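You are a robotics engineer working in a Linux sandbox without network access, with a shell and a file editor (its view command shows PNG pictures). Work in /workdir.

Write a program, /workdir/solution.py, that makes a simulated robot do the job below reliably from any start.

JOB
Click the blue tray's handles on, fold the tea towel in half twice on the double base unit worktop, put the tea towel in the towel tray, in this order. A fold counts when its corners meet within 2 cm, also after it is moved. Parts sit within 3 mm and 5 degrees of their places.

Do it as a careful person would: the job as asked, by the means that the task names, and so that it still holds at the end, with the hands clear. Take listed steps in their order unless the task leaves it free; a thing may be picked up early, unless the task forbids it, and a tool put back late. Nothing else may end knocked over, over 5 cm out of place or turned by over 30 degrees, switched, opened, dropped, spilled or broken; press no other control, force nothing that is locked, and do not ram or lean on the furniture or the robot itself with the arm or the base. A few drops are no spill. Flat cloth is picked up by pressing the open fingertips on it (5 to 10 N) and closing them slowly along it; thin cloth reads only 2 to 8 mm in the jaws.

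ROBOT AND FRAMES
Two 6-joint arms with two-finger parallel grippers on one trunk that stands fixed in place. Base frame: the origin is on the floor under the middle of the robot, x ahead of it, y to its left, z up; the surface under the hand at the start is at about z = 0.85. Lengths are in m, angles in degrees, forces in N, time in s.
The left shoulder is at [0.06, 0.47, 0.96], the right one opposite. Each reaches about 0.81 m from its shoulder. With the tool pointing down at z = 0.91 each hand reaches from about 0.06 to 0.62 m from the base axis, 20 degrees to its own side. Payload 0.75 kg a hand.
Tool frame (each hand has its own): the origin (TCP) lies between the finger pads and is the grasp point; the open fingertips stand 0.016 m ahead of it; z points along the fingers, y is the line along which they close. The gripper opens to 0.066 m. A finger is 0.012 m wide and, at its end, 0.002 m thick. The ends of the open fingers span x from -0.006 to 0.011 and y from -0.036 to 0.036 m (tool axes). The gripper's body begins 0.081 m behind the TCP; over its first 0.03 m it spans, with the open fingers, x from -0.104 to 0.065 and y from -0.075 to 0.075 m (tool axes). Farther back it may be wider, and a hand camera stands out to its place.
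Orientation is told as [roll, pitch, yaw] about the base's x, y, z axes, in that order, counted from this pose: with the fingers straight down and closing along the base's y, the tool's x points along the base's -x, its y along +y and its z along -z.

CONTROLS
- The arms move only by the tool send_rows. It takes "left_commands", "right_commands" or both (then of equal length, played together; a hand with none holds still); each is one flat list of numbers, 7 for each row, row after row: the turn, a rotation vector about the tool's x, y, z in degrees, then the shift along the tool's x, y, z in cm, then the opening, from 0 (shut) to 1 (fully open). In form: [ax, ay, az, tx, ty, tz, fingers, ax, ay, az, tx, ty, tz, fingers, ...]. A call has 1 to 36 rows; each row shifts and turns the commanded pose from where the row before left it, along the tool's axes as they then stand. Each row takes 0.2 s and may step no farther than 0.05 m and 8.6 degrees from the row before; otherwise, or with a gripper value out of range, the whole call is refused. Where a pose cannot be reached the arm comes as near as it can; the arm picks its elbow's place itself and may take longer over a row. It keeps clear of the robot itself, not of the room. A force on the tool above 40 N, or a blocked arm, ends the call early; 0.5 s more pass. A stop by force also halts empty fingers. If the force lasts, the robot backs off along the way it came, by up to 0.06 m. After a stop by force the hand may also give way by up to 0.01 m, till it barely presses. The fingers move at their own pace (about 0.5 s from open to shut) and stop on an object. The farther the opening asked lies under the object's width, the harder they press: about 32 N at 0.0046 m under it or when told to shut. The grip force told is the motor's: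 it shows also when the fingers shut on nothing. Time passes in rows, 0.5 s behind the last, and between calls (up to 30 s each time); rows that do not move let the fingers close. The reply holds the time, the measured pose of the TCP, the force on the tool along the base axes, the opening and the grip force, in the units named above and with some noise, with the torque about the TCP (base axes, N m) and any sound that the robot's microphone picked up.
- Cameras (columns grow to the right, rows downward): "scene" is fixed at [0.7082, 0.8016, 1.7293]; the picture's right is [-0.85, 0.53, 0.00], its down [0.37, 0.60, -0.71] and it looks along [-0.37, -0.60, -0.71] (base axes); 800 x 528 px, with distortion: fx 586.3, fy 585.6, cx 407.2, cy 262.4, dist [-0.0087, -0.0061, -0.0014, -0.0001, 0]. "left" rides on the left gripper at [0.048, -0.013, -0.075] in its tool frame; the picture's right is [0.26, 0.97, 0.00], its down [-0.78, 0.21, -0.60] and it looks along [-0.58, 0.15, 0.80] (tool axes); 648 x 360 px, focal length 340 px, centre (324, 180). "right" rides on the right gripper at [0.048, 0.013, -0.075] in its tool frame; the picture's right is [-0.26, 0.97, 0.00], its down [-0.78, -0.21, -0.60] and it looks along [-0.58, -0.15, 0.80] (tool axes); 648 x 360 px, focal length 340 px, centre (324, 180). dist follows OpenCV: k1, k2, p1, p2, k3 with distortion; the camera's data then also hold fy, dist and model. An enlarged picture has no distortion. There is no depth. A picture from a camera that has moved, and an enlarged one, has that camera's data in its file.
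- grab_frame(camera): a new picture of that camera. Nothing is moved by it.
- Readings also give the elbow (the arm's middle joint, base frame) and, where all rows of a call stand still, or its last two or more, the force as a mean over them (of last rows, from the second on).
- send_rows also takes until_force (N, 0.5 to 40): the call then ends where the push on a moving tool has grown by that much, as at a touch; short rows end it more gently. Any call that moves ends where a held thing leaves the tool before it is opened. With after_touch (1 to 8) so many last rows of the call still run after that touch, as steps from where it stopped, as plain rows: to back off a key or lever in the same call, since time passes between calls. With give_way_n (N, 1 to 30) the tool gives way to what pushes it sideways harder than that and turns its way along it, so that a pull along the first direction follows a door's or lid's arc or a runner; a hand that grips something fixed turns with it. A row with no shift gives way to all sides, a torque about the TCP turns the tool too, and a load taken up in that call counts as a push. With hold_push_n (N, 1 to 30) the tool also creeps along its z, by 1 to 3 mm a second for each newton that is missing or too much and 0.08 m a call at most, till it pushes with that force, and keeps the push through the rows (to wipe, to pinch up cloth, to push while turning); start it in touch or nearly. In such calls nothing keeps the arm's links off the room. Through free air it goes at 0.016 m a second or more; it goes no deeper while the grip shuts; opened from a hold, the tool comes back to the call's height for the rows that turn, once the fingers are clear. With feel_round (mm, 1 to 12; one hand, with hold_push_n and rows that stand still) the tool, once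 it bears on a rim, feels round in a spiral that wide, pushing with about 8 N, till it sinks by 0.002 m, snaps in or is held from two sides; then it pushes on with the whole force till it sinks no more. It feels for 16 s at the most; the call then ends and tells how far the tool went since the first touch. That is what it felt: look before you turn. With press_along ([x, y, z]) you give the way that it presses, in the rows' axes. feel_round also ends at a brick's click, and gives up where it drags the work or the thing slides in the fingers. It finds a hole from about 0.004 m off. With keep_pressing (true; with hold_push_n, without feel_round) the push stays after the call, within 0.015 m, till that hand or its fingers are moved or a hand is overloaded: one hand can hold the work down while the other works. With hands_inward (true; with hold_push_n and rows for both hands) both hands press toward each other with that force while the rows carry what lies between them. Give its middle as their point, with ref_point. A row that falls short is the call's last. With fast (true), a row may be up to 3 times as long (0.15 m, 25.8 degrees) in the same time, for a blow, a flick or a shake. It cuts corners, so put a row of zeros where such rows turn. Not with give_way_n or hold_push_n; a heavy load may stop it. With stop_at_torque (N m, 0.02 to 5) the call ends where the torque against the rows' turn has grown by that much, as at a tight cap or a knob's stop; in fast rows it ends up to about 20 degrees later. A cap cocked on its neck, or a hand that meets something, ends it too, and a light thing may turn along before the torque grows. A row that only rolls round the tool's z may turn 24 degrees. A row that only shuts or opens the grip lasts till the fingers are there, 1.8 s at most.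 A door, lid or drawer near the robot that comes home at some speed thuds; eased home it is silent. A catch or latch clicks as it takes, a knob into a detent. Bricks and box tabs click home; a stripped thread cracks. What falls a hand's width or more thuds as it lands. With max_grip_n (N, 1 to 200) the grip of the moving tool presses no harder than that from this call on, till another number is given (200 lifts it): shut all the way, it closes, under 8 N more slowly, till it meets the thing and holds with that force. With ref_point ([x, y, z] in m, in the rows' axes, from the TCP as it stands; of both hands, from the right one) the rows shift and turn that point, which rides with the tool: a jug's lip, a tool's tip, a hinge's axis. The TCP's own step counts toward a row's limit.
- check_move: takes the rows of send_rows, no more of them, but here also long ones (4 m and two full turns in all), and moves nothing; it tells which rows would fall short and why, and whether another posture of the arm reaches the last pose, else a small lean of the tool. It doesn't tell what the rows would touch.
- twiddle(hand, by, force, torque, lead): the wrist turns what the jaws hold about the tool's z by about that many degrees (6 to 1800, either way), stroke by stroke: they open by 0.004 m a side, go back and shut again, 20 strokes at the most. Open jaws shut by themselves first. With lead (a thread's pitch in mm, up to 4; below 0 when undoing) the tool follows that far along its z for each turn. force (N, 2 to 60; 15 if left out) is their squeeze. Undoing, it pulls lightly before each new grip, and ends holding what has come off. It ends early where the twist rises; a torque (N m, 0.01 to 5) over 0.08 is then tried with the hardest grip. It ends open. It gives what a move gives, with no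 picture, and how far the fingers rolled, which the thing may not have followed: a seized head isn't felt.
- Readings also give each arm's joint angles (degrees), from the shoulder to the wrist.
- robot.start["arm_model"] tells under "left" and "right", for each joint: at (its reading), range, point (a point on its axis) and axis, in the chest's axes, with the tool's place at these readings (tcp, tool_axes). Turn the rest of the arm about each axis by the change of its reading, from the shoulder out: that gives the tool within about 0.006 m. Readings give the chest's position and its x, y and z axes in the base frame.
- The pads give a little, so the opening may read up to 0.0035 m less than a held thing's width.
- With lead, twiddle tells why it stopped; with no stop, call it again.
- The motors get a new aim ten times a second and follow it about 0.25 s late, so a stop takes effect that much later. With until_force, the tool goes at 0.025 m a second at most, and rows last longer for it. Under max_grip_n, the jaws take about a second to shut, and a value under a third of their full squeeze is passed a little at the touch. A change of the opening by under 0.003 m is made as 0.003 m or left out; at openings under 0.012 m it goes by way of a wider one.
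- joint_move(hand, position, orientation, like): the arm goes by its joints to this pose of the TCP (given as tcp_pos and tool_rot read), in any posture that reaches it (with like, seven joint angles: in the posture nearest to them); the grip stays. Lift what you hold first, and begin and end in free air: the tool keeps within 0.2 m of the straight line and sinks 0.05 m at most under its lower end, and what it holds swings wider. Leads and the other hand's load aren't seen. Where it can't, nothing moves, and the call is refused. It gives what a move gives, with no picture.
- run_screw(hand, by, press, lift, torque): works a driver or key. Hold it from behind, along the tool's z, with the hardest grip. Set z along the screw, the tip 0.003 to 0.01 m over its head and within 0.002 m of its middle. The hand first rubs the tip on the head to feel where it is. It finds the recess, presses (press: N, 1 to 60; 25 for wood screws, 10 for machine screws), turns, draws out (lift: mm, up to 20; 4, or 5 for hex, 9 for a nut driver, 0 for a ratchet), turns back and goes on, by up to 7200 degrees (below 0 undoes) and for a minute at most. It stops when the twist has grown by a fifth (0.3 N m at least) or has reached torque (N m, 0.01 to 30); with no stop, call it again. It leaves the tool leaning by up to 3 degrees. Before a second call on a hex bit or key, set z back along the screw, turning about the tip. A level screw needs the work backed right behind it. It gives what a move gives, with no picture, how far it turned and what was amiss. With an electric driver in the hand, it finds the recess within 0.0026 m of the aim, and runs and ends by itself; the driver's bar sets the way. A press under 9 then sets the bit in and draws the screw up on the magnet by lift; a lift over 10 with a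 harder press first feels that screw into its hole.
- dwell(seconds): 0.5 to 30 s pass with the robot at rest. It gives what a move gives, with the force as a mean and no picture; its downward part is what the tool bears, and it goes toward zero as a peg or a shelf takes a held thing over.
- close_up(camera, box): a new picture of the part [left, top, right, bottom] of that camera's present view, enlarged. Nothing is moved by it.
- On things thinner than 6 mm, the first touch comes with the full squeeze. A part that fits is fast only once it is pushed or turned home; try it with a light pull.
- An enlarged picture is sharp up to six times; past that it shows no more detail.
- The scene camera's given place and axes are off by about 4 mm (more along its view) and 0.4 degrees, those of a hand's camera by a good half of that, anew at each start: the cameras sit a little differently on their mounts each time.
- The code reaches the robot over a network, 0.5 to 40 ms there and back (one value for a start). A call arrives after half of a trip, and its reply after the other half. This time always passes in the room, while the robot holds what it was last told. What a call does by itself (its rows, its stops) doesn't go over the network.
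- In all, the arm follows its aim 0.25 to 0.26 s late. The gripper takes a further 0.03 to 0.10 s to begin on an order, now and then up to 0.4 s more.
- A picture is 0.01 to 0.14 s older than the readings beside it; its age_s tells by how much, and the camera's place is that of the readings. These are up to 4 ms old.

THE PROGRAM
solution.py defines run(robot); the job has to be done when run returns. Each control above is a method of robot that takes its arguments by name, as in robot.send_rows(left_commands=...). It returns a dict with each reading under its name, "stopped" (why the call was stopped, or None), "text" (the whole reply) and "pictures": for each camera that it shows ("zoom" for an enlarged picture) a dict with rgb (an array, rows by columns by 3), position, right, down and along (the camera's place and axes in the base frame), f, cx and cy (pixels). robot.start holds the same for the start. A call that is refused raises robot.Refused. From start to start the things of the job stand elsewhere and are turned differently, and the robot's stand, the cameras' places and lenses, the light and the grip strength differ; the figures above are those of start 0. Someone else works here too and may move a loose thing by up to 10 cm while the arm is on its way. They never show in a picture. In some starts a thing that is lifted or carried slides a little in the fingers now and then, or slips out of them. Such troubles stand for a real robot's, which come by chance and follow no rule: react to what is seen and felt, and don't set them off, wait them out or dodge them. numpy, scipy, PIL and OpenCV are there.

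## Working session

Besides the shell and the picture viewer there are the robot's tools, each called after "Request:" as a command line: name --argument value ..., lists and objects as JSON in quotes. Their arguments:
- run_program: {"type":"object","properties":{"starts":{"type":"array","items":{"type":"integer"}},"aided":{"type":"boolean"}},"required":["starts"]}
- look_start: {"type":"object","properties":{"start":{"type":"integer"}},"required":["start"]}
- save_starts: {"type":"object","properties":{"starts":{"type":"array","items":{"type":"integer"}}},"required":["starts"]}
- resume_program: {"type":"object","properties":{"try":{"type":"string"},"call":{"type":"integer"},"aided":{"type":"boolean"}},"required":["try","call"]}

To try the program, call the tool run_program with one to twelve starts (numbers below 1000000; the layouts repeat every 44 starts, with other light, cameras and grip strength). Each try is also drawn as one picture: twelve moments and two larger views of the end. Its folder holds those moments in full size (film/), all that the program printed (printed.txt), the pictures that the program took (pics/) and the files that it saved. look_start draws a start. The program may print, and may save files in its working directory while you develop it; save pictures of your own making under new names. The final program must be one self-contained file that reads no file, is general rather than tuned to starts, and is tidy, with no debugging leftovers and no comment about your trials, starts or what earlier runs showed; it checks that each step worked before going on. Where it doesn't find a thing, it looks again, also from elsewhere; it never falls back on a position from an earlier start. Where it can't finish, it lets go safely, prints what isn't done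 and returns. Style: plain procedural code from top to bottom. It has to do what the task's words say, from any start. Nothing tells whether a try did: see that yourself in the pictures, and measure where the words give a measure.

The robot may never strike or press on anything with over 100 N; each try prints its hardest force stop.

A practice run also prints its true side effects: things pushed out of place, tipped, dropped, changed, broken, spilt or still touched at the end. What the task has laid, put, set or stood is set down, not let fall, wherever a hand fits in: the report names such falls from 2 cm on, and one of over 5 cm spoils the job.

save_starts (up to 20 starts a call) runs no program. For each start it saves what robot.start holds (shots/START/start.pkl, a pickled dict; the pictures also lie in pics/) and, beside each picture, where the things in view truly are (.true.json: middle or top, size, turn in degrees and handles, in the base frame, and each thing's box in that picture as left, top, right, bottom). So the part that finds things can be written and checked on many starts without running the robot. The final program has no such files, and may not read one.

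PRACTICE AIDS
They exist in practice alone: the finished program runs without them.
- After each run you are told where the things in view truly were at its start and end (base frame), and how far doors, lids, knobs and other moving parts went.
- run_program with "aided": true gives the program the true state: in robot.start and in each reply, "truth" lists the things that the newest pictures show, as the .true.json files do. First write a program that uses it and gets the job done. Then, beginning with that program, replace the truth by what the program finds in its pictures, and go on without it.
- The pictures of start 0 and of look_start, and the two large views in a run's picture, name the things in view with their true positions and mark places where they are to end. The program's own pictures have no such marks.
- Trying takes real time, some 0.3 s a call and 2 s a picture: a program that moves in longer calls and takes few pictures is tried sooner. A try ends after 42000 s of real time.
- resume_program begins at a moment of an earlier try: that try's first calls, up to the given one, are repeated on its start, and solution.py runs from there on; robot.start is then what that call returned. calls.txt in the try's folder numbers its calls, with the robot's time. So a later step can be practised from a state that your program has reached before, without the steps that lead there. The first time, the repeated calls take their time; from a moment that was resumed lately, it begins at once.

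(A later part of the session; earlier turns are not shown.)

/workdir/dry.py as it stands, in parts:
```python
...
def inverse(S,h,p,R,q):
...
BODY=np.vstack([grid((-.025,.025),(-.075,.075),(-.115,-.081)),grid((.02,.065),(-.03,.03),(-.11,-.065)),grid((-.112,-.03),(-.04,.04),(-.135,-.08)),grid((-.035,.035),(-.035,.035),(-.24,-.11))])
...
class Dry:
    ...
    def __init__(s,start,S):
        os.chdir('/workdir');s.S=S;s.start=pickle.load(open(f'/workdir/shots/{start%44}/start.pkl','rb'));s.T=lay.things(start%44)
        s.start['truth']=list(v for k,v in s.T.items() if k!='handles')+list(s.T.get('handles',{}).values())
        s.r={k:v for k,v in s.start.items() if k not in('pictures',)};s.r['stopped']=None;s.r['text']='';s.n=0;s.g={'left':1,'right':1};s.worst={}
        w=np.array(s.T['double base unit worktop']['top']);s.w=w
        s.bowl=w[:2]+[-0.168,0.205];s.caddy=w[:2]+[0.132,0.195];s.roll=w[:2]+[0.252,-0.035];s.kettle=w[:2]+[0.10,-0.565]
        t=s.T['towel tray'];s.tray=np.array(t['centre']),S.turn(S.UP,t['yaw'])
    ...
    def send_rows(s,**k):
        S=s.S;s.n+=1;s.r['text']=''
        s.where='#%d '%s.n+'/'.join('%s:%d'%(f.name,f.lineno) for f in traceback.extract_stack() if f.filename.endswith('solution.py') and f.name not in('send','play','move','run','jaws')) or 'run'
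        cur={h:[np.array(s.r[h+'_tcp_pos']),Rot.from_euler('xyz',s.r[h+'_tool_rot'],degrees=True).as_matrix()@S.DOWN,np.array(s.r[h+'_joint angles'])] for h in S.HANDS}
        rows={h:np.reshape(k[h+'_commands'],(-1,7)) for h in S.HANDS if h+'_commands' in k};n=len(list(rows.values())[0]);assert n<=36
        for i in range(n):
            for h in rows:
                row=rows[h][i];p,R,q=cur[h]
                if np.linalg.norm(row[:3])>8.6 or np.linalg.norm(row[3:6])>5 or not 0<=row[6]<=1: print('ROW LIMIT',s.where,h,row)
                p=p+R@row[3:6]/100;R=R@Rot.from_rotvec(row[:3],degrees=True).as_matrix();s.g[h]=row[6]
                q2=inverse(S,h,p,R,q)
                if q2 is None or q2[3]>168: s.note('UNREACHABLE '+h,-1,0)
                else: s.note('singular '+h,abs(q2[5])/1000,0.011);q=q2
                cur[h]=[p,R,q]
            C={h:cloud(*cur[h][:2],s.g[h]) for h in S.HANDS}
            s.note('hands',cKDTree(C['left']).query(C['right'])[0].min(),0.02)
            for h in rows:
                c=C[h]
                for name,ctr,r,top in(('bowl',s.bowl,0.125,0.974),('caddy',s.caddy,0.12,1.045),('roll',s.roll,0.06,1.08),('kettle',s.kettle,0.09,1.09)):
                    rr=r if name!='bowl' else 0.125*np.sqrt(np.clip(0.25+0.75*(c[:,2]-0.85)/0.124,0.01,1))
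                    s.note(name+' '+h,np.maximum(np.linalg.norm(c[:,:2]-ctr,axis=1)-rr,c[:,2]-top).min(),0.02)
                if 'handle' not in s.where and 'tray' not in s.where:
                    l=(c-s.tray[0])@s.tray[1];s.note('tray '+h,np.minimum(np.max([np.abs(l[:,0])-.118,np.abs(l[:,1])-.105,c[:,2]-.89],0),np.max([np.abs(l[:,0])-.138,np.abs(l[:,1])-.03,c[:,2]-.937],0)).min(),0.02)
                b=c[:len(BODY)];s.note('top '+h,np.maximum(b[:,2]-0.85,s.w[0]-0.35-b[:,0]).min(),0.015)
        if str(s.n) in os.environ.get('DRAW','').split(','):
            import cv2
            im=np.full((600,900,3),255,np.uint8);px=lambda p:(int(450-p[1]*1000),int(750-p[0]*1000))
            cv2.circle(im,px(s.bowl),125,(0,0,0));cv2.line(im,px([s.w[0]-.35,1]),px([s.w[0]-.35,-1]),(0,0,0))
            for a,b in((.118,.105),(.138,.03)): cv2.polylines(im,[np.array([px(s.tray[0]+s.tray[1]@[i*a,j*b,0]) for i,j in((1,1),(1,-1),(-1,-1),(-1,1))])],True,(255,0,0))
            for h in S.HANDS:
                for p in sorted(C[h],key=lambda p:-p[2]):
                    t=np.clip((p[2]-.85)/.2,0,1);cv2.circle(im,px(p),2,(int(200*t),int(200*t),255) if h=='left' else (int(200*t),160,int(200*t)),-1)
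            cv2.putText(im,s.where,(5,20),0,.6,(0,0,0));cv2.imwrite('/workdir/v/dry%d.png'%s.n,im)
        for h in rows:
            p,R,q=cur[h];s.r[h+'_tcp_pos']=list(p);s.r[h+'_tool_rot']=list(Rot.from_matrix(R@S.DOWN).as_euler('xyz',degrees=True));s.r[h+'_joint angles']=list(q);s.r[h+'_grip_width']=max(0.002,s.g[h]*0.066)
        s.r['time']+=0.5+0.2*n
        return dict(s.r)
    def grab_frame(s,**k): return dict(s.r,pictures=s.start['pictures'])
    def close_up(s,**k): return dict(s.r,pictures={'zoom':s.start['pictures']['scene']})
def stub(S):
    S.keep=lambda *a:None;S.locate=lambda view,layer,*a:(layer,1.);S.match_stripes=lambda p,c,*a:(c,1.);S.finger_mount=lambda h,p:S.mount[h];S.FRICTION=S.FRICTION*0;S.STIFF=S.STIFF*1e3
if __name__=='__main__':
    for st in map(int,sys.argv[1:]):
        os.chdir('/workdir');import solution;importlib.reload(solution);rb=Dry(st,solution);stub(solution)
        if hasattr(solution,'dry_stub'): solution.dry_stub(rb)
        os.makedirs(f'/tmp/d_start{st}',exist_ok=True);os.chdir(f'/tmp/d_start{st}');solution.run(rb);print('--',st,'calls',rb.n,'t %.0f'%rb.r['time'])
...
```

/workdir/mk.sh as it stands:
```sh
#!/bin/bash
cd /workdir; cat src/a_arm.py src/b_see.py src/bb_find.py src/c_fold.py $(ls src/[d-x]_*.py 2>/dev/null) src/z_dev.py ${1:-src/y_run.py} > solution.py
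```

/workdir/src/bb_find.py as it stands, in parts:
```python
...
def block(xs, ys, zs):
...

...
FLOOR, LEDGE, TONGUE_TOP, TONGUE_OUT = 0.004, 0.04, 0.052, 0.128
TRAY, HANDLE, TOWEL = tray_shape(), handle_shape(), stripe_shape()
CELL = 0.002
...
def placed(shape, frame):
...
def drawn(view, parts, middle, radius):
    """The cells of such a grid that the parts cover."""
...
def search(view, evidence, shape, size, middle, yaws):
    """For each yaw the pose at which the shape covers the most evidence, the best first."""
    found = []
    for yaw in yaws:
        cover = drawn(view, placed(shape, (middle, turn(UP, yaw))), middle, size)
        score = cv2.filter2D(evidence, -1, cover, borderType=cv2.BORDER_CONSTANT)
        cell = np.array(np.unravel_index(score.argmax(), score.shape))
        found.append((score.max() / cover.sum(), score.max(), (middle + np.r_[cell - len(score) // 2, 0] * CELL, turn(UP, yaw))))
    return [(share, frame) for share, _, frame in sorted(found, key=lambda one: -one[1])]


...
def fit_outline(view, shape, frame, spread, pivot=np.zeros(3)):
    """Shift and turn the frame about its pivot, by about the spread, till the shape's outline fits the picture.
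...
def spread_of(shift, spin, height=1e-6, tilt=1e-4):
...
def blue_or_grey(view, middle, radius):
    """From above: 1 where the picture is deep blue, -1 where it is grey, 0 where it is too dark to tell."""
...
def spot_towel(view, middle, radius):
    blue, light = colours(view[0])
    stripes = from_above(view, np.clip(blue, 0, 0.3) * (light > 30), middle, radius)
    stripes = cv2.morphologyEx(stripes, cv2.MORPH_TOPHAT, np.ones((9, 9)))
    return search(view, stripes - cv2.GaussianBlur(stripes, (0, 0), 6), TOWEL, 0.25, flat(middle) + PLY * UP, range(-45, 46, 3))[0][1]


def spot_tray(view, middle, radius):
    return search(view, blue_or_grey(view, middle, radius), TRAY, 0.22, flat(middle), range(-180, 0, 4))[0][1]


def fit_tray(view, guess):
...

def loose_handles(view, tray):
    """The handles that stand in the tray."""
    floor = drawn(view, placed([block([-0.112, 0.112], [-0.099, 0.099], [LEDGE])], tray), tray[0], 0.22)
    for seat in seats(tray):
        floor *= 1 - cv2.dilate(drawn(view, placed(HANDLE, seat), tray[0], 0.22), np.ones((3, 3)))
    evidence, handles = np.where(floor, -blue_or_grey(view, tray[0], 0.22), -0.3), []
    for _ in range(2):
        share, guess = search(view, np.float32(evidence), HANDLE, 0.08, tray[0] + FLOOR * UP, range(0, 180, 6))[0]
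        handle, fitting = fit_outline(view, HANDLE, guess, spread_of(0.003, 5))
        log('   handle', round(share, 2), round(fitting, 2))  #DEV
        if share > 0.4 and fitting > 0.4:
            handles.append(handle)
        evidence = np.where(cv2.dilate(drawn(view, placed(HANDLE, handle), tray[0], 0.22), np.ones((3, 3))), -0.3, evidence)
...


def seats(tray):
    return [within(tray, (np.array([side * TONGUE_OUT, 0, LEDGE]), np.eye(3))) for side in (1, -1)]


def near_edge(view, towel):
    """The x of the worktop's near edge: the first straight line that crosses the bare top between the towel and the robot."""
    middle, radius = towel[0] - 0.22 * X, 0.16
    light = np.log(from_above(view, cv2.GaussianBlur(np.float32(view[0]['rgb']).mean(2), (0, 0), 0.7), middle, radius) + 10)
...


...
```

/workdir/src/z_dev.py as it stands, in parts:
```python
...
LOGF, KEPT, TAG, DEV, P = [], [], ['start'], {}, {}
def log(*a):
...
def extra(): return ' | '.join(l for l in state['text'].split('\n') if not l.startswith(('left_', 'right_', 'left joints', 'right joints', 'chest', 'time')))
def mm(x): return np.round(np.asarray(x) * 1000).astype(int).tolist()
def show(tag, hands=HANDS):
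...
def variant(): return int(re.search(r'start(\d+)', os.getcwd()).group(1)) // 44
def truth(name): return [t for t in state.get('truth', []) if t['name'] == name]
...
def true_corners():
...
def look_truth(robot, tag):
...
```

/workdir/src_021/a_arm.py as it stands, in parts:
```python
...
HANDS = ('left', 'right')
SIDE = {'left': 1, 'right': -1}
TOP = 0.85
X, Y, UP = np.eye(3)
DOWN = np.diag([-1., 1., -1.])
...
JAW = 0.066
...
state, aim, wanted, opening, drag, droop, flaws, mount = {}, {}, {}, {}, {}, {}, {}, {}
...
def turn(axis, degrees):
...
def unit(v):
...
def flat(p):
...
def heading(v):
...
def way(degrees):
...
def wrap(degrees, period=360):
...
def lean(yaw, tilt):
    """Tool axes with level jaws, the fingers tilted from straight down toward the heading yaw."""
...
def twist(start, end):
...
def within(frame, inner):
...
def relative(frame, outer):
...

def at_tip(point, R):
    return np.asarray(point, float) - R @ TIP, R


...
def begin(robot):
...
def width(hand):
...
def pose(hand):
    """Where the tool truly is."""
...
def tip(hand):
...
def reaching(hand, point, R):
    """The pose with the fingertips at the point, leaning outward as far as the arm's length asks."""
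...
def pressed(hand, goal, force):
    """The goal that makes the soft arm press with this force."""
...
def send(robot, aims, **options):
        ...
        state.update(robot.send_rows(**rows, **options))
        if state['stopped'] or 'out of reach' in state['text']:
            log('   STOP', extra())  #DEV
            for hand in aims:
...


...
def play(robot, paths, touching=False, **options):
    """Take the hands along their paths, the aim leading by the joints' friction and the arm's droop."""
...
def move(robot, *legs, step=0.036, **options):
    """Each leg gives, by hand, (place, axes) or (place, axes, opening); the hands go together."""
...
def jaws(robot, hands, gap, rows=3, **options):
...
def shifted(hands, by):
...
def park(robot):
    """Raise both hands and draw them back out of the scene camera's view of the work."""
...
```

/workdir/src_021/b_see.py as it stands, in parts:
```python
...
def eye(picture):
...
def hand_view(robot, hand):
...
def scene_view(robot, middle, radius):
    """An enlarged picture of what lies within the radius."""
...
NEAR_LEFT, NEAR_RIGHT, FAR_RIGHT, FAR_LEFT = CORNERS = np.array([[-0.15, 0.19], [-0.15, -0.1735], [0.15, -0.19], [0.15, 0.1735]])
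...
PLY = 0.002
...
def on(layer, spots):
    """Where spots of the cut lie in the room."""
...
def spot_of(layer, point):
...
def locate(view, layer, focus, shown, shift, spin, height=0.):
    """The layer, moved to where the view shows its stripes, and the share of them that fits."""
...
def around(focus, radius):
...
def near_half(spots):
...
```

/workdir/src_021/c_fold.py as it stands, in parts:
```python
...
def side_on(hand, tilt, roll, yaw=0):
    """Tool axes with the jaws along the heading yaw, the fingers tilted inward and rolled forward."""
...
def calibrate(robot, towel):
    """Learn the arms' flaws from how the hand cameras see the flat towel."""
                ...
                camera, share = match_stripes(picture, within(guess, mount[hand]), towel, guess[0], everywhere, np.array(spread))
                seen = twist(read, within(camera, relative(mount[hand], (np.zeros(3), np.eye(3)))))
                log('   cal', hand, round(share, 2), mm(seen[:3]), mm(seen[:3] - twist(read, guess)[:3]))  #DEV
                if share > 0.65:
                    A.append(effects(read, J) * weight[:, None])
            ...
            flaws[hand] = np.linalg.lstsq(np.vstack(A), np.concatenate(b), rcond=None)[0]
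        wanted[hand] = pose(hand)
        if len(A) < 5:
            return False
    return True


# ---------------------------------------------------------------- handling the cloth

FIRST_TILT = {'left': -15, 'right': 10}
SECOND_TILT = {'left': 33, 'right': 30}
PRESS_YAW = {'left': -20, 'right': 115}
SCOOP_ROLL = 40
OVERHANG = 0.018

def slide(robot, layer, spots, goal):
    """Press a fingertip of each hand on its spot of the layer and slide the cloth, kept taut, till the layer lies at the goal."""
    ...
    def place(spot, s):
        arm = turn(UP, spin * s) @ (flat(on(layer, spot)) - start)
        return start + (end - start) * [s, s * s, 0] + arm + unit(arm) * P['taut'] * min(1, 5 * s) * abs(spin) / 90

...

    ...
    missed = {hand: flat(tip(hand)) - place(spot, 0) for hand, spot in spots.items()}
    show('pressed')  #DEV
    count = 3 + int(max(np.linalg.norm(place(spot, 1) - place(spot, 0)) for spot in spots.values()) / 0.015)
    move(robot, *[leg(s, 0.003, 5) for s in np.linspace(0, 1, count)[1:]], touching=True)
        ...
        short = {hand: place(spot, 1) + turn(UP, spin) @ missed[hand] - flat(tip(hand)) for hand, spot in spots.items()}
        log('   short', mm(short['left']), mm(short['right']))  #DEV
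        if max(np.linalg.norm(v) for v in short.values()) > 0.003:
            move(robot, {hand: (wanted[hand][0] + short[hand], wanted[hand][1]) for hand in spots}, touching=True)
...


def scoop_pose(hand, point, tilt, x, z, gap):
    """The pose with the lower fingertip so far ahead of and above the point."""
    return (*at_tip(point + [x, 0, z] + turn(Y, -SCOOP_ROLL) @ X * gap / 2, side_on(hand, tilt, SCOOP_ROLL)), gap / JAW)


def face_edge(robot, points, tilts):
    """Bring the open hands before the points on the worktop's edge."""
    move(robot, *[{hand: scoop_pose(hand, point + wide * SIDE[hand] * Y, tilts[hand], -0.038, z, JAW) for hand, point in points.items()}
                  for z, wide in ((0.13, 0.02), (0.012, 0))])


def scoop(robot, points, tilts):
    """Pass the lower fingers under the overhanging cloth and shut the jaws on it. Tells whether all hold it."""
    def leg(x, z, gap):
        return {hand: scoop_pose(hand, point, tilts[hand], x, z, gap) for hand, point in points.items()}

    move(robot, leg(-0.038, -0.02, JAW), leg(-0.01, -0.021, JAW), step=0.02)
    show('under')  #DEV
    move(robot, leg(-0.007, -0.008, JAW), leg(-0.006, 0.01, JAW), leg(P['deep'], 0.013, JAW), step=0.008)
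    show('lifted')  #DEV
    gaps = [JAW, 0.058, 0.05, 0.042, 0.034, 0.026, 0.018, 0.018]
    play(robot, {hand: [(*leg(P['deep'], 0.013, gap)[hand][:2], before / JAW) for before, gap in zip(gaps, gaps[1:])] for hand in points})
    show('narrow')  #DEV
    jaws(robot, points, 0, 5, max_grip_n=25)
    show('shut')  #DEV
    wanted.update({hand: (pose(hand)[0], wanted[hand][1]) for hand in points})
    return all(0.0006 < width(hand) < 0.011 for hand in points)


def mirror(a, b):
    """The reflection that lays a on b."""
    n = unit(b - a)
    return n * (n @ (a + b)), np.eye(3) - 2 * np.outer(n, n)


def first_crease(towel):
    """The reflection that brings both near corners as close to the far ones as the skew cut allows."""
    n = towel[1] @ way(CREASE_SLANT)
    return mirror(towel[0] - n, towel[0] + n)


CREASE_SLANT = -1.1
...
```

```bash
cd /workdir; python3 - <<'E'
s=open('src/bb_find.py').read()
s=s[:s.index("\n\ndef near_edge")]
a=s.index("def loose_handles");b=s.index("def seats")
s=s[:a]+'''def loose_handle(view, tray):
    """The best seen of the handles that stand in the tray, or None."""
    def cover(shape, frame):
        return drawn(view, placed(shape, frame), tray[0], 0.22)

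    inside = cover([block([-0.112, 0.112], [-0.099, 0.099], [LEDGE])], tray) > sum(cover(HANDLE, seat) for seat in seats(tray))
    evidence = np.float32(np.where(inside, -blue_or_grey(view, tray[0], 0.22), -0.5))
    for _ in range(3):
        handle, share = fit_outline(view, HANDLE, search(view, evidence, HANDLE, 0.08, tray[0] + FLOOR * UP, range(0, 180, 6)), spread_of(0.003, 5))
        log('   handle', round(share, 2))  #DEV
        if share > 0.45:
            return handle
        evidence[cover(HANDLE, handle) > 0] = -1
    return None


'''+s[b:]
s=s.replace('''    """For each yaw the pose at which the shape covers the most evidence, the best first."""''','''    """The pose at which the shape covers the most evidence."""''')
s=s.replace('''        found.append((score.max() / cover.sum(), score.max(), (middle + np.r_[cell - len(score) // 2, 0] * CELL, turn(UP, yaw))))
    return [(share, frame) for share, _, frame in sorted(found, key=lambda one: -one[1])]''','''        found.append((score.max(), (middle + np.r_[cell - len(score) // 2, 0] * CELL, turn(UP, yaw))))
    return max(found, key=lambda one: one[0])[1]''')
s=s.replace("range(-45, 46, 3))[0][1]","range(-45, 46, 3))").replace("range(-180, 0, 4))[0][1]","range(0, 180, 4))")
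s+='''

def find_towel(robot):
    middle, radius = np.array([0.48, 0.08, TOP]), 0.42
    towel = spot_towel(scene_view(robot, middle, radius), middle, radius)
    return locate(scene_view(robot, towel[0], 0.28), towel, np.zeros(2), everywhere, 0.008, 2)


def find_tray(robot):
    middle, radius = np.array([0.42, -0.3, TOP]), 0.38
    guess = spot_tray(scene_view(robot, middle, radius), middle, radius)
    view = scene_view(robot, guess[0], 0.2)
    return *fit_tray(view, guess), view
'''
open('src/bb_find.py','w').write(s)

s=open('src/a_arm.py').read()
s=s.replace('''def at_tip(point, R):''','''def inverse(frame):
    return relative(frame, (np.zeros(3), np.eye(3)))


def at_tip(point, R):''')
s=s.replace('''        if state['stopped'] or 'out of reach' in state['text']:
''','''        if 'sound' in state['text'].lower() or 'click' in state['text'] or 'thud' in state['text']: log('   SOUND', extra())  #DEV
        if state['stopped'] or 'out of reach' in state['text']:
''')
open('src/a_arm.py','w').write(s)

s=open('src/c_fold.py').read()
cal=s[:s.index("# ---------------------------------------------------------------- handling the cloth")]
cal=cal.replace("relative(mount[hand], (np.zeros(3), np.eye(3)))","inverse(mount[hand])")
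cal=cal.replace("                log('   cal', hand, round(share, 2), mm(seen[:3]), mm(seen[:3] - twist(read, guess)[:3]))  #DEV\n","")
cal=cal.replace("        wanted[hand] = pose(hand)\n","        wanted[hand] = pose(hand)\n        log('cal', hand, len(A) - 1)  #DEV\n")
cal+='''def feel_edge(robot, y):
    """The x of the worktop's near edge, found by touching it with the right fingertips, or None."""
    def leg(x, z):
        return {'right': (*at_tip([x, y, TOP + z], side_on('right', FIRST_TILT['right'], SCOOP_ROLL)), 0.)}

    move(robot, leg(NEAREST, 0.12), leg(NEAREST, 0.02))
    move(robot, leg(NEAREST, -0.01), leg(NEAREST + 0.008, -0.01), step=0.015)
    edge = None
    for x in np.arange(NEAREST + 0.02, 0.4, 0.012):
        move(robot, leg(x, -0.01), touching=True)
        show('feel %.3f' % x, ['right'])  #DEV
        if x - tip('right')[0] > 0.007:
            edge = tip('right')[0] + 0.0015
            break
    back = tip('right')[0] - 0.02
    move(robot, leg(back, -0.01), leg(back, 0.1), step=0.025)
    return edge


'''
hand='''# ---------------------------------------------------------------- the tray's handles

def along(frame):
    """The heading of the tool that has its jaws across a handle or a tongue."""
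    return wrap(heading(frame[1][:, 1]) - 30, 180) + 30


def aligned(frame, R):
    """The frame, turned end for end if that brings it nearer to these axes."""
    return frame[0], frame[1] if frame[1][:, 1] @ R[:, 1] > 0 else frame[1] @ turn(UP, 180)


def in_hand(view, held, shift):
    """The held handle's pose on the tool as the view shows it, and the share of its outline that fits."""
    spread = np.r_[shift / 2, shift, shift, 8 * shift, 4 * shift, 4 * shift]
    handle, share = fit_outline(view, HANDLE, within(pose('right'), held), spread, 0.012 * UP)
    return relative(pose('right'), handle), share


def pick_handle(robot, handle):
    """Take the handle by the long sides of its block. Gives its pose on the tool, or None."""
    def leg(back, z, gap):
        return {'right': (*at_tip(handle[0] - back * way(along(handle)) + z * UP, lean(along(handle), 0)), gap / JAW)}

    move(robot, leg(0.03, 0.14, JAW), leg(0.03, 0.075, JAW))
    TAG[0] = 'handle'; before = handle  #DEV
    handle, share = fit_outline(hand_view(robot, 'right'), HANDLE, handle, spread_of(0.008, 4, 0.002, 1))
    log('HANDLE', round(share, 2), 'vs scene', mm(handle[0] - before[0]), 'yaw %.1f' % wrap(along(handle) - along(before), 180))  #DEV
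    if share < 0.5:
        return None
    move(robot, leg(0, 0.06, 0.042), leg(0, 0.03, 0.042), step=0.02)
    move(robot, leg(0, 0.007, 0.042), step=0.012)
    jaws(robot, ['right'], 0, 5, max_grip_n=200)
    show('gripped', ['right'])  #DEV
    place, axes = relative(pose('right'), handle)
    held = place * [1, 0, 1], aligned((place, DOWN @ turn(UP, 90)), axes)[1]
    if not 0.016 < width('right') < 0.023 or not move(robot, shifted(['right'], 0.012 * UP), step=0.012):
        return None
    TAG[0] = 'held'; before = held  #DEV
    held, share = in_hand(hand_view(robot, 'right'), held, 0.003)
    log('HELD', round(share, 2), mm(held[0]), 'vs expected', mm(held[0] - before[0]), Rot.from_matrix(held[1] @ before[1].T).as_rotvec(degrees=True).round(1))  #DEV
    return held if share > 0.3 else None


def click_on(robot, held, tray, side):
    """Carry the held handle to the tongue on that side of the tray and press it home. Tells whether it clicked."""
    def leg(inward, back, z, force=0):
        seat = seats(tray)[side]
        place = seat[0] + inward * unit(tray[0] - seat[0]) - back * way(along(seat)) + z * UP
        goal = within(aligned((place, seat[1]), pose('right')[1] @ held[1]), inverse(held))
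        return {'right': pressed('right', goal, -force * UP)}

    def look(shift):
        view = hand_view(robot, 'right')
        seen, share = fit_outline(view, TRAY, tray, spread_of(shift, 250 * shift, shift / 3, 100 * shift), relative(tray, seats(tray)[side])[0])
        slid, held_share = in_hand(view, held, 0.0015)
        log('TONGUE', round(share, 2), mm(relative(seats(tray)[side], seats(seen)[side])[0]), Rot.from_matrix(seen[1] @ tray[1].T).as_rotvec(degrees=True).round(1), 'held', round(held_share, 2), mm(slid[0] - held[0]))  #DEV
        return seen, share, slid if held_share > 0.3 else held

    move(robot, shifted(['right'], 0.03 * UP), leg(0.04, 0.03, 0.018), step=0.02)
    TAG[0] = 'tongue'  #DEV
    tray, share, held = look(0.008)
    if share < 0.3:
        return False
    move(robot, leg(0, 0, 0.026), leg(0, 0, 0.016), step=0.015)
    TAG[0] = 'over'  #DEV
    tray, share, held = look(0.0015)
    move(robot, leg(0, 0, 0.024), leg(0, 0, 0.0145), step=0.012)
    for z, force in ((0.005, 2), (0.001, 8), (0, 16), (0, 24), (0, 32)):
        log('   seat', mm(relative(seats(tray)[side], within(pose('right'), held))[0]), np.round(state['right_contact_force']).tolist(), 'w %.4f' % width('right'), '->', z, force)  #DEV
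        move(robot, leg(0, 0, z, force), step=0.005, touching=True)
        clicked = 'click' in state['text']
        if clicked:
            break
    log('   seat', mm(relative(seats(tray)[side], within(pose('right'), held))[0]), np.round(state['right_contact_force']).tolist(), 'CLICK' if clicked else 'NO CLICK', extra())  #DEV
    TAG[0] = 'pressed'; hand_view(robot, 'right'); scene_view(robot, tray[0], 0.2)  #DEV
    here = pose('right')
    move(robot, {'right': here}, touching=True)
    jaws(robot, ['right'], 0.04)
    move(robot, {'right': (here[0] + 0.06 * UP, here[1])}, step=0.02)
    TAG[0] = 'clicked'; hand_view(robot, 'right')  #DEV
    return clicked


'''
cloth=s[s.index("# ---------------------------------------------------------------- handling the cloth"):s.index("def scoop_pose")]
cloth=cloth.replace("SECOND_TILT = {'left': 33, 'right': 30}","SECOND_TILT = {'left': 37, 'right': 32}").replace("SCOOP_ROLL = 40\nOVERHANG = 0.018","SCOOP_ROLL = 38\nOVERHANG = 0.019\nNEAREST = 0.212\nCREASE_SLANT = -1.9").replace("P['taut']","0.004").replace("P['mu']","0.4")
cloth=cloth.replace("    show('pressed')  #DEV\n","").replace("        log('   short', mm(short['left']), mm(short['right']))  #DEV\n","")
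cloth+='''def scoop_pose(hand, point, tilt, x, z, gap):
    """The pose with the lower fingertip so far ahead of and above the point."""
    return (*at_tip(point + [x, 0, z] + turn(Y, -SCOOP_ROLL) @ X * gap / 2, side_on(hand, tilt, SCOOP_ROLL)), gap / JAW)


def face_edge(robot, points, tilts, overhang=OVERHANG):
    """Bring the open hands before the points on the worktop's edge."""
    move(robot, *[{hand: scoop_pose(hand, point + wide * SIDE[hand] * Y, tilts[hand], -0.018 - overhang, z, JAW) for hand, point in points.items()}
                  for z, wide in ((0.13, 0.02), (0.012, 0))])


def scoop(robot, points, tilts, overhang=OVERHANG, under=0.018):
    """Pass the lower fingers under the overhanging cloth and shut the jaws on it. Tells whether all hold it."""
    def leg(x, z, gap):
        return {hand: scoop_pose(hand, point, tilts[hand], x - 0.006 * np.sin(np.radians(abs(tilts[hand]))), z, gap) for hand, point in points.items()}

    move(robot, leg(-0.016 - overhang, -under, JAW), step=0.02)
    move(robot, leg(-0.007, -under, JAW), step=0.02)
    show('under', points)  #DEV
    move(robot, leg(-0.002, -0.008, JAW), leg(-0.002, 0.01, JAW), step=0.008)
    show('lifted', points)  #DEV
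    gaps = [JAW, 0.058, 0.05, 0.042, 0.034, 0.026, 0.02, 0.02]
    play(robot, {hand: [(*leg(-0.002, 0.01, gap)[hand][:2], before / JAW) for before, gap in zip(gaps, gaps[1:])] for hand in points})
    jaws(robot, points, 0, 5, max_grip_n=25)
    show('shut', points)  #DEV
    wanted.update({hand: (pose(hand)[0], wanted[hand][1]) for hand in points})
    return all(0.0006 < width(hand) < 0.011 for hand in points)


def mirror(a, b):
    """The reflection that lays a on b."""
    n = unit(b - a)
    return n * (n @ (a + b)), np.eye(3) - 2 * np.outer(n, n)


# The reflection of the cut that brings both near corners as close to the far ones as its skew allows.
FIRST_CREASE = mirror(-way(CREASE_SLANT), way(CREASE_SLANT))


def carry_over(robot, starts, goals, tilts, yaw):
    """Take the held edge over the rest of the cloth, to a little short of its goal."""
    def leg(s, z, roll):
        return {hand: reaching(hand, flat(starts[hand] + s * (goals[hand] - starts[hand])) + z * length * UP, side_on(hand, tilts[hand], roll, yaw * s)) for hand in starts}

    length = np.mean([np.linalg.norm(flat(goals[hand]) - flat(starts[hand])) for hand in starts])
    path = [(0.04, 0.1, SCOOP_ROLL), (0.2, 0.24, SCOOP_ROLL), (0.3, 0.33, 30), (0.4, 0.42, 14), (0.5, 0.46, 0)]
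    path += [(0.62 + 0.03 * P['round'], 0.41 + 0.02 * P['round'], 0), (0.78 + 0.04 * P['round'], 0.25 + 0.02 * P['round'], 0), (1 - (0.03 - 0.009 * P['round']) / length, 0.04 / length, 0)]
    return move(robot, *[leg(*point) for point in path], step=0.022)


def lay_down(robot, goals, tilts, yaw, floor):
    """Set the held edge down and let go of it."""
    def leg(x, z, gap):
        return {hand: (*reaching(hand, flat(goal) + (x + gap / 2) * way(yaw) + (floor + z) * UP, side_on(hand, tilts[hand], 0, yaw)), gap / JAW) for hand, goal in goals.items()}

    move(robot, leg(-0.008, 0.022, 0), step=0.01)
    move(robot, leg(0, 0.008, 0), step=0.006)
    DEV['rel'] = {hand: tip(hand) for hand in goals}; DEV['down'] = look_truth(robot, 'down'); [hand_view(robot, hand) for hand in goals]  #DEV
    jaws(robot, goals, 0.014, 4)
    move(robot, leg(0.02, 0.043, 0.014), step=0.008)
    move(robot, shifted(goals, 0.03 * UP))


def crease_yaw(crease):
    """How far a fold turns the jaws that took the cloth at the worktop's edge."""
    return heading(-crease[1] @ X)


def far_part(spots):
    return spots[:, 0] > -0.05


def fold_once(robot, towel, edge, view):
    own, far = {'left': NEAR_LEFT, 'right': NEAR_RIGHT}, {'left': FAR_LEFT, 'right': FAR_RIGHT}

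    def takes(layers):
        return {hand: np.array([edge, on(layers[hand], own[hand])[1] - 0.015 * SIDE[hand], TOP]) for hand in HANDS}

    face_edge(robot, takes({hand: towel for hand in HANDS}), FIRST_TILT)
    ends = {}
    for hand in HANDS:
        TAG[0] = 'take1'  #DEV
        ends[hand], share = locate(hand_view(robot, hand), towel, own[hand], around(own[hand], 0.12), 0.006, 2, 0.002)
        log('LOOK take1', hand, round(share, 2), 'vs scene', mm(on(ends[hand], own[hand]) - on(towel, own[hand])), 'vs truth', mm(on(ends[hand], own[hand]) - true_corners()[HANDS.index(hand)]))  #DEV
    held = scoop(robot, takes(ends), FIRST_TILT)
    plain = {hand: spot_of(ends[hand], tip(hand)) for hand in HANDS}; c0 = true_corners()  #DEV
    move(robot, shifted(HANDS, -0.022 * X), step=0.008)
    before = locate(view, towel, np.zeros(2), far_part, 0.002, 0.5)[0]
    TAG[0] = 'drawn1'  #DEV
    drawn_back, share = locate(scene_view(robot, towel[0], 0.28), (before[0] - 0.012 * X, before[1]), np.zeros(2), far_part, 0.005, 1)
    towel = within(drawn_back, relative(before, towel))
    grips = {hand: spot_of(within(drawn_back, relative(before, ends[hand])), tip(hand)) - [0.003, 0] for hand in HANDS}
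    c = true_corners()  #DEV
    for i, hand in enumerate(HANDS): log('TAB1', hand, round(share, 2), 'plain', mm(own[hand] - plain[hand]), 'taut', mm(own[hand] - grips[hand]), 'true (tool)', mm((c[i] - tip(hand)) @ pose(hand)[1]), 'drawn', mm(on(drawn_back, far[hand]) - on(before, far[hand]))[:2], mm(c[3 - i] - c0[3 - i])[:2])  #DEV
    top = within(towel, FIRST_CREASE)
    yaw = heading(-top[1] @ towel[1].T @ X)
    goals = {hand: on(top, grips[hand]) - P['flop'] * X for hand in HANDS}
    carry_over(robot, {hand: tip(hand) for hand in HANDS}, goals, FIRST_TILT, yaw)
    c1 = look_truth(robot, 'hover1')  #DEV
    lows = {}
    for hand in HANDS:
        TAG[0] = 'land1'  #DEV
        hidden = spot_of(towel, tip(hand))[0] + 0.002
        low, share = locate(hand_view(robot, hand), towel, far[hand], lambda spots: around(far[hand], 0.2)(spots) & (spots[:, 0] > hidden), 0.005, 2, 0.001)
        log('LOOK land1', hand, round(share, 2), 'moved', mm(on(low, far[hand]) - on(towel, far[hand])), 'vs truth', mm(on(low, far[hand]) - c1[3 - HANDS.index(hand)]), 'w %.4f' % width(hand))  #DEV
        lows[hand] = on(low if share > 0.7 else towel, far[hand])
        goals[hand] = goals[hand] + lows[hand] - on(towel, far[hand])
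    lay_down(robot, goals, FIRST_TILT, yaw, 0.002)
    park(robot)
    c2 = look_truth(robot, 'fold1')  #DEV
    for i, hand in enumerate(HANDS):  #DEV
        log('RES1', hand, 'miss', mm(c2[i] - c2[3 - i]), 'aimed', mm(on(top, own[hand]) - on(towel, far[hand]))[:2], 'tip-low', mm(DEV['rel'][hand] - DEV['down'][3 - i]), 'tab', mm(DEV['down'][i] - DEV['rel'][hand]), 'hand', mm(DEV['rel'][hand] - goals[hand])[:2], 'low moved', mm(c1[3 - i] - c[3 - i])[:2], mm(DEV['down'][3 - i] - c1[3 - i])[:2], mm(c2[3 - i] - DEV['down'][3 - i])[:2])  #DEV
    return (top[0] + PLY * UP, top[1]), lows


def strip_goal(top, edge, y):
    """The upper layer, turned so that the strip points away from the robot with its right end over the worktop's edge."""
    axes = turn(UP, P['across'] - heading(top[1][:, :2] @ (CREASE_END - NEAR_RIGHT))) @ top[1]
    return np.array([edge - P['over2'], y - 0.075, top[0][2]]) - axes[:, :2] @ NEAR_RIGHT, axes


CREASE_END = cloth(1, 0.48)


def left_end(spots):
    return around(NEAR_LEFT, 0.11)(spots) & near_half(spots)


def fold_again(robot, top, under, edge, view):
    inward = {'right': NEAR_RIGHT + [0.012, 0], 'left': CREASE_END - [0.027, 0]}

    def takes(layers):
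        return {hand: np.array([edge, on(layers[hand], inward[hand])[1], TOP]) for hand in HANDS}

    face_edge(robot, takes({hand: top for hand in HANDS}), SECOND_TILT)
    TAG[0] = 'take2'; c = true_corners()  #DEV
    ends = {}
    for hand in HANDS:
        ends[hand], share = locate(hand_view(robot, hand), top, inward[hand], lambda spots: around(inward[hand], 0.12)(spots) & near_half(spots), 0.006, 3, 0.003)
        log('LOOK take2', hand, round(share, 2), 'vs scene', mm(on(ends[hand], inward[hand]) - on(top, inward[hand])), 'vs truth', mm(on(ends[hand], NEAR_RIGHT) - c[1]), 'under', mm(on(ends[hand], under['right']) - c[2]))  #DEV
    end, share = locate(view, top, NEAR_LEFT, left_end, 0.008, 5)
    log('   far end', round(share, 2), 'vs rigid', mm(on(end, NEAR_LEFT) - on(top, NEAR_LEFT)), 'vs truth', mm(on(end, NEAR_LEFT) - c[0]))  #DEV
    before = on(end, NEAR_LEFT)
    held = scoop(robot, takes(ends), SECOND_TILT)
    tab = (on(ends['right'], (NEAR_RIGHT + under['right']) / 2) - tip('right')) * [1, 1, 0]
    back = (NEAREST - tip('right')[0]) * X
    move(robot, shifted(HANDS, back + 0.005 * UP), step=0.015)
    starts = {hand: tip(hand) for hand in HANDS}
    TAG[0] = 'far2'  #DEV
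    end = end[0] + back + 0.008 * X, end[1]
    end, share = locate(scene_view(robot, on(end, NEAR_LEFT + [0.04, -0.04]), 0.14), end, NEAR_LEFT, left_end, 0.015, 5)
    c = true_corners(); log('TAB2', round(share, 2), 'plain', mm(tab), 'far end lag', mm(on(end, NEAR_LEFT) - before - back), 'free length %.0f' % (1000 * np.linalg.norm(flat(on(end, NEAR_LEFT)) - flat(tip('right')))), 'true (tool)', mm((c[1:3] - tip('right')) @ pose('right')[1]), 'far vs truth', mm(on(end, NEAR_LEFT) - c[0])[:2], 'under', mm(on(end, under['left']) - c[3])[:2])  #DEV
    pair, target = starts['right'] + tab + P['lag2'] * X, on(end, (NEAR_LEFT + under['left']) / 2)
    crease = mirror(pair, target)
    goals = {hand: crease[0] + crease[1] @ starts[hand] - P['flop2'] * X for hand in HANDS}
    carry_over(robot, starts, goals, SECOND_TILT, crease_yaw(crease))
    c1 = look_truth(robot, 'hover2')  #DEV
    TAG[0] = 'land2'  #DEV
    hidden = spot_of(end, tip('right'))[1] + 0.002
    seen, share = locate(hand_view(robot, 'right'), end, NEAR_LEFT, lambda spots: around(NEAR_LEFT, 0.14)(spots) & near_half(spots) & (spots[:, 1] > hidden), 0.006, 3, 0.002)
    log('LOOK land2', round(share, 2), 'moved', mm(on(seen, NEAR_LEFT) - on(end, NEAR_LEFT)), 'vs truth', mm(on(seen, NEAR_LEFT) - c1[0]), 'w %.4f %.4f' % (width('left'), width('right')))  #DEV
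    if share > 0.8:
        goals = {hand: goal + on(seen, NEAR_LEFT) - on(end, NEAR_LEFT) for hand, goal in goals.items()}
    lay_down(robot, goals, SECOND_TILT, crease_yaw(crease), 0.005)
    park(robot)
    c2 = look_truth(robot, 'fold2'); d = DEV['down']; low = [0, 3]  #DEV
    log('RES2', spread(c2), 'miss', mm(c2[1:3].mean(0) - c2[low].mean(0)), 'tip-low', mm(DEV['rel']['right'] - d[low].mean(0)), 'tab', mm(d[1:3] - DEV['rel']['right']), 'hand', mm(DEV['rel']['right'] - goals['right'])[:2], 'low moved', *[mm((q - p)[low, :2].mean(0)) for p, q in ((c, c1), (c1, d), (d, c2))])  #DEV
    outer = within(crease, within((ends['right'][0] + back, ends['right'][1]), FIRST_CREASE))
    return np.r_[target[:2] - outer[1][:2, :2] @ FAR_RIGHT, TOP + 4 * PLY], outer[1]


# ---------------------------------------------------------------- taking the towel to the tray

def top_quarter(spots):
    return (spots[:, 0] > 0.02) & (spots[:, 1] < -0.03)


def lay_in_tray(robot, tray, length, tab):
    """Lower the hanging towel into the tray, drawing it back over the floor so that it lies flat."""
    yaw = wrap(heading(tray[1][:, 1]) + P['side'], 180) - P['side']
    far_end = tray[0] + min(0.094, (length + tab) / 2 + 0.012) * way(yaw) + FLOOR * UP

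    def leg(back, z, roll, gap=0):
        return {'right': (*reaching('right', far_end - back * way(yaw) + z * UP, side_on('right', P['tilt3'], roll, yaw)), gap / JAW)}

    start, roll = tip('right'), P['roll3']
    lifts = [reaching('right', start + [x, 0, z], side_on('right', P['tilt3'], r)) for x, z, r in ((0.02, 0.05, SCOOP_ROLL), (0.08, 0.13, 20), (0.11, length + 0.1, 0))]
    move(robot, *[{'right': lift} for lift in lifts], step=0.025)
    look_truth(robot, 'hanging'); log('HANG', spread(true_corners()), mm(true_corners().mean(0) - tip('right')), 'w %.4f' % width('right'))  #DEV
    move(robot, leg(0.03, length + 0.11, 0), step=0.025)
    move(robot, leg(0.024, length + 0.012, 0), step=0.015)
    look_truth(robot, 'dipped'); log('DIP', spread(true_corners()), mm(true_corners().mean(0) - far_end))  #DEV
    move(robot, leg(0.05, length - 0.02, 0), leg(length / 2 + 0.025, length / 2 + 0.005, roll / 2), leg(length - 0.015, 0.035, roll), leg(length - 0.004, 0.012, roll), step=0.012)
    show('laid', ['right']); look_truth(robot, 'laid'); log('LAID', spread(true_corners()), mm(true_corners().mean(0) - far_end))  #DEV
    jaws(robot, ['right'], 0.02, 4)
    move(robot, leg(length + 0.018, 0.05, roll, 0.02), leg(length + 0.03, 0.11, roll, 0.02), step=0.012)
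'''
open('src/c_fold.py','w').write(cal+hand+cloth)
E
cat >> src/z_dev.py <<'E'
def spread(c): return 'max %.0f %s' % (1000 * np.linalg.norm(c[:, None] - c, axis=2).max(), str(mm(c - c.mean(0))).replace(', ', ','))
def true_layer(c):
    m = c[:, :2].mean(0); H = CORNERS.T @ (c[:, :2] - m)
    return np.r_[m, TOP + PLY], turn(UP, np.degrees(np.arctan2(H[0, 1] - H[1, 0], H[0, 0] + H[1, 1])))
E
cat > src/y_run.py <<'E'


def run(robot):
    begin(robot); v = variant()
    P.update(round=v % 2, grip3=v // 2 % 2, flop=0.005, flop2=0.005, lag2=0.006, across=92, over2=0.016, side=-30, tilt3=15, roll3=25, spots=dict(left=np.array([-0.06, 0.1]), right=np.array([-0.08, -0.115])))
    P.update(eval(os.environ.get('PP', '{}')))
    log('P', P)
    park(robot)
    towel, share = find_towel(robot)
    if 'truth' in state: DEV['offset'] = (towel[0] - true_layer(true_corners())[0]) * [1, 1, 0]; log('offset', mm(DEV['offset']), share)
    TAG[0] = 'cal'
    log('calibrated', calibrate(robot, towel))
    edge = feel_edge(robot, towel[0][1] - 0.1)
    if 'truth' in state: log('EDGE', mm(edge - truth('double base unit worktop')[0]['top'][0] + 0.35 - DEV['offset'][0]))
    done = []
    for attempt in range(3):
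        park(robot); TAG[0] = 'tray'
        tray, share, view = find_tray(robot)
        handle = loose_handle(view, tray)
        log('TRAY', round(share, 2), mm(tray[0]), round(heading(tray[1][:, 0]), 1), handle and mm(handle[0]), [(t['name'], t['centre'], t['yaw'], t['tilt']) for t in state.get('truth', []) if 'tray' in t['name']])
        if handle is None or len(done) == 2: break
        side = min((i for i in (0, 1) if all(np.linalg.norm(seats(tray)[i][0] - p) > 0.1 for p in done)), key=lambda i: np.linalg.norm(seats(tray)[i][0] - handle[0]))
        held = pick_handle(robot, handle)
        if held is None:
            jaws(robot, ['right'], 0.04); continue
        click_on(robot, held, tray, side); done.append(seats(tray)[side][0])
    park(robot); TAG[0] = 'flat'
    towel, share = find_towel(robot)
    right = on(towel, NEAR_RIGHT)[1]
    goal = np.array([edge - OVERHANG + 0.15, towel[0][1] - 0.01, TOP + PLY]), np.eye(3)
    for attempt in range(3):
        slide(robot, towel, {'left': NEAR_LEFT + [0.055, -0.07], 'right': NEAR_RIGHT + [0.055, 0.06]}, goal)
        park(robot); TAG[0] = 'slid'
        view = scene_view(robot, goal[0], 0.28)
        towel, share = locate(view, goal, np.zeros(2), everywhere, 0.008, 2)
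        over = edge - on(towel, CORNERS[:2])[:, 0]
        log('SLID', round(share, 2), mm(over), 'true', mm(edge - true_corners()[:2, 0]), 'z', mm(true_corners()[:2, 2] - TOP))
        if np.abs(over - OVERHANG).max() < 0.005: break
    top, lows = fold_once(robot, towel, edge, view)
    TAG[0] = 'strip'
    view = scene_view(robot, on(top, [-0.075, 0]), 0.24)
    top, share = locate(view, top, np.array([-0.1, 0]), near_half, 0.008, 2)
    under = {}
    for i, hand in enumerate(HANDS):
        end, share = locate(view, top, CORNERS[i], lambda spots: around(CORNERS[i], 0.1)(spots) & near_half(spots), 0.005, 3)
        nominal = on(FIRST_CREASE, CORNERS[3 - i])[:2]
        under[hand] = nominal + np.clip(spot_of(end, lows[hand]) - nominal, -0.008, 0.008) * 0.7
        log('LOOK strip', hand, round(share, 2), 'vs rigid', mm(on(end, CORNERS[i]) - on(top, CORNERS[i])), 'vs truth', mm(on(end, CORNERS[i]) - true_corners()[i]), 'under', mm(on(end, under[hand]) - true_corners()[3 - i]))
    y = max(0, right + 0.11)
    goal = strip_goal(top, edge, y)
    for attempt in range(3):
        slide(robot, top, P['spots'], goal)
        park(robot); TAG[0] = 'turned'
        view = scene_view(robot, on(goal, [-0.075, 0]), 0.24)
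        top, share = locate(view, goal, np.array([-0.1, 0]), near_half, 0.012, 4)
        top, share2 = locate(view, top, np.array([-0.075, -0.17]), lambda spots: near_half(spots) & (spots[:, 1] < -0.06), 0.005, 3)
        ends = np.array([NEAR_RIGHT, CREASE_END]); c = true_corners()
        log('TURNED', round(share, 2), round(share2, 2), 'off', mm(on(top, ends) - on(goal, ends)), 'true over', mm(edge - c[1:3, 0]), 'z', mm(c[1:3, 2] - TOP), 'pairs', mm(c[0] - c[3]), mm(c[1] - c[2]))
        if np.abs((on(top, ends) - on(goal, ends))[:, 0]).max() < 0.004: break
    packet = fold_again(robot, top, under, edge, view)
    middle = np.array([0.08, -0.1]); TAG[0] = 'packet'
    packet, share = locate(scene_view(robot, on(packet, middle), 0.17), packet, np.array([0.1, -0.14]), top_quarter, 0.01, 4)
    log('PACKET', round(share, 2), mm(on(packet, FAR_RIGHT) - true_corners()[2]))
    if P['grip3'] == 0:
        take, axes, length, spots = np.array([0.085, -0.008]), np.array([[0, -1., 0], [-1, 0, 0], [0, 0, 1]]), 0.19, {'left': np.array([0.035, -0.05]), 'right': np.array([0.125, -0.14])}
    else:
        take, axes, length, spots = np.array([0.005, -0.095]), np.array([[1., 0, 0], [0, -1, 0], [0, 0, 1]]), 0.155, {'left': np.array([0.04, -0.15]), 'right': np.array([0.12, -0.045])}
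    over = 0.027
    goal = np.array([edge - over, y, packet[0][2]]) - axes[:, :2] @ take, axes
    for attempt in range(2):
        slide(robot, packet, spots, goal)
        park(robot); TAG[0] = 'brought'
        packet, share = locate(scene_view(robot, on(goal, middle), 0.17), goal, np.array([0.1, -0.14]), top_quarter, 0.008, 4)
        log('BROUGHT', round(share, 2), mm(on(packet, take) - on(goal, take)), spread(true_corners()), mm(on(packet, FAR_RIGHT) - true_corners()[2]))
        if abs((on(packet, take) - on(goal, take))[0]) < 0.007: break
    TAG[0] = 'tray'; tray, share, view = find_tray(robot)
    points, tilts = {'right': np.array([edge, on(packet, take)[1], TOP])}, {'right': P['tilt3']}
    face_edge(robot, points, tilts, over)
    TAG[0] = 'take3'; hand_view(robot, 'right')
    scoop(robot, points, tilts, over, 0.014)
    tab = edge - on(packet, take)[0] - 0.004
    lay_in_tray(robot, tray, length - tab, tab)
    park(robot)
    c = look_truth(robot, 'end'); scene_view(robot, tray[0], 0.2); log('END', spread(c), mm(relative(tray, (c.mean(0), np.eye(3)))[0]))
E
./mk.sh; python3 - <<'E'
s=open('/workdir/dry.py').read()
s=s.replace("""def stub(S):
""","""def stub(S,rb):
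    tt=rb.T['towel tray'];tray=np.r_[tt['centre'][:2],0.85],S.turn(S.UP,tt['yaw']);H=list(rb.T['handles'].values())
    S.find_towel=lambda r:(S.true_layer(np.array(rb.T['tea towel']['own_corners'])),1.);S.find_tray=lambda r:(tray,1.,None)
    def lh(v,t):
        if H: h=H.pop();return np.r_[h['centre'][:2],0.854],S.turn(S.UP,h['yaw'])
    S.loose_handle=lh;S.fit_outline=lambda v,sh,f,*a:(f,1.)
""").replace("stub(solution)\n","stub(solution,rb)\n")
s=s.replace("""                p=p+R@row[3:6]/100;R=""","""                p=p+R@row[3:6]/100
                if 'feel_edge' in s.where and p[2]<0.86 and p[0]>s.w[0]-0.35-0.011: s.lag=p[0]-(s.w[0]-0.35-0.011)
                else: s.lag=0
                R=""")
s=s.replace("s.r[h+'_grip_width']=max(0.002,s.g[h]*0.066)","s.r[h+'_grip_width']=max(0.019 if 'handle' in s.where or 'click' in s.where else 0.002,s.g[h]*0.066);s.true[h]=list(p)")
s=s.replace("s.worst={}","s.worst={};s.true={}")
s=s.replace("""        return dict(s.r)
""","""        if s.lag:
            p,R,q=cur['right'];p=p-[s.lag,0,0];return dict(s.r,right_tcp_pos=list(p))
        return dict(s.r)
""")
s=s.replace("if 'handle' not in s.where and 'tray' not in s.where:","if 'handle' not in s.where and 'click' not in s.where:\n                    if 'lay_in' in s.where: c=c[:len(BODY)]")
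open('/workdir/dry.py','w').write(s)
E
python3 dry.py 0 14 35 128 95 2>&1 | tail -70
```

```text
Traceback (most recent call last):
  File "/workdir/dry.py", line 85, in <module>
    os.makedirs(f'/tmp/d_start{st}',exist_ok=True);os.chdir(f'/tmp/d_start{st}');solution.run(rb);print('--',st,'calls',rb.n,'t %.0f'%rb.r['time'])
                                                                                 ~~~~~~~~~~~~^^^^
  File "/workdir/solution.py", line 1110, in run
    log('TRAY', round(share, 2), mm(tray[0]), round(heading(tray[1][:, 0]), 1), handle and mm(handle[0]), [(t['name'], t['centre'], t['yaw'], t['tilt']) for t in state.get('truth', []) if 'tray' in t['name']])
                                                                                                                       ~^^^^^^^^^^
KeyError: 'centre'
```

```bash
cd /workdir; wc -l src/*; sed -i "s/\[(t\['name'\], t\['centre'\], t\['yaw'\], t\['tilt'\]) for t in state.get('truth', \[\]) if 'tray' in t\['name'\]\]/[(t['centre'], t['yaw'], t['tilt']) for t in truth('towel tray') + truth('tray handle')]/" src/y_run.py; ./mk.sh; python3 dry.py 0 14 35 128 95 2>&1 | tail -70
```

```text
  243 src/a_arm.py
  198 src/b_see.py
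  211 src/bb_find.py
  389 src/c_fold.py
   84 src/y_run.py
   49 src/z_dev.py
 1174 total
    kettle right -12 #25 click_on:788
    kettle right -12 #26 click_on:788
    kettle right -12 #27 click_on:788
    kettle right -12 #28 click_on:788
    kettle right -12 #29 click_on:795
    kettle right -12 #30 click_on:796
    kettle right -12 #31 click_on:797
    kettle right -0 #32 park:243
    singular left 10 #82 fold_again:1001/carry_over:893
    tray right 9 #84 fold_again:1009/lay_down:902
    tray right 9 #85 fold_again:1009/lay_down:904
    tray right 15 #86 fold_again:1009/lay_down:905
    hands 1 #89 slide:833
    hands 1 #90 slide:834
    hands 1 #91 slide:837
    hands 2 #92 slide:843
    hands 1 #93 park:243
    UNREACHABLE right -1000 #103 lay_in_tray:1038
    tray right 19 #103 lay_in_tray:1038
    UNREACHABLE right -1000 #104 lay_in_tray:1040
    tray right 19 #104 lay_in_tray:1040
    UNREACHABLE right -1000 #105 lay_in_tray:1041
    UNREACHABLE right -1000 #106 park:243
-- 128 calls 110 t 200
    bowl left 15 #7 calibrate:674
    bowl left 14 #8 calibrate:674
    bowl left 19 #19 park:243
    bowl left 15 #55 slide:833
    bowl left 14 #56 slide:834
    bowl left 17 #57 slide:837
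    bowl left 5 #67 fold_once:943/carry_over:893
    bowl left 7 #68 fold_once:953/lay_down:901
    bowl left 8 #69 fold_once:953/lay_down:902
    bowl left 10 #70 fold_once:953/lay_down:904
    bowl left 8 #71 fold_once:953/lay_down:905
    bowl left 17 #72 fold_once:953/lay_down:906
    singular left 11 #86 fold_again:1001/carry_over:893
    bowl left 19 #88 fold_again:1009/lay_down:902
    bowl left 19 #89 fold_again:1009/lay_down:904
    bowl left 18 #90 fold_again:1009/lay_down:905
    hands 3 #93 slide:833
    hands 4 #94 slide:834
    hands 2 #95 slide:837
    hands 3 #96 slide:843
    hands 3 #97 park:243
    tray right 6 #107 lay_in_tray:1038
    tray right 8 #108 lay_in_tray:1040
    tray right 13 #109 lay_in_tray:1041
-- 95 calls 110 t 199
    bowl left 13 #7 calibrate:674
    bowl left 10 #8 calibrate:674
    bowl left 2 #67 fold_once:943/carry_over:893
    bowl left 1 #68 fold_once:953/lay_down:901
    tray right 11 #68 fold_once:953/lay_down:901
    bowl left 4 #69 fold_once:953/lay_down:902
    bowl left 6 #70 fold_once:953/lay_down:904
    bowl left 4 #71 fold_once:953/lay_down:905
    bowl left 17 #72 fold_once:953/lay_down:906
    singular left 11 #86 fold_again:1001/carry_over:893
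    bowl left 19 #88 fold_again:1009/lay_down:902
    bowl left 19 #89 fold_again:1009/lay_down:904
    bowl left 18 #90 fold_again:1009/lay_down:905
    hands 3 #93 slide:833
    hands 4 #94 slide:834
    hands 2 #95 slide:837
    hands 3 #96 slide:843
    hands 3 #97 park:243
    tray right 6 #107 lay_in_tray:1038
    tray right 8 #108 lay_in_tray:1040
    tray right 13 #109 lay_in_tray:1041
```

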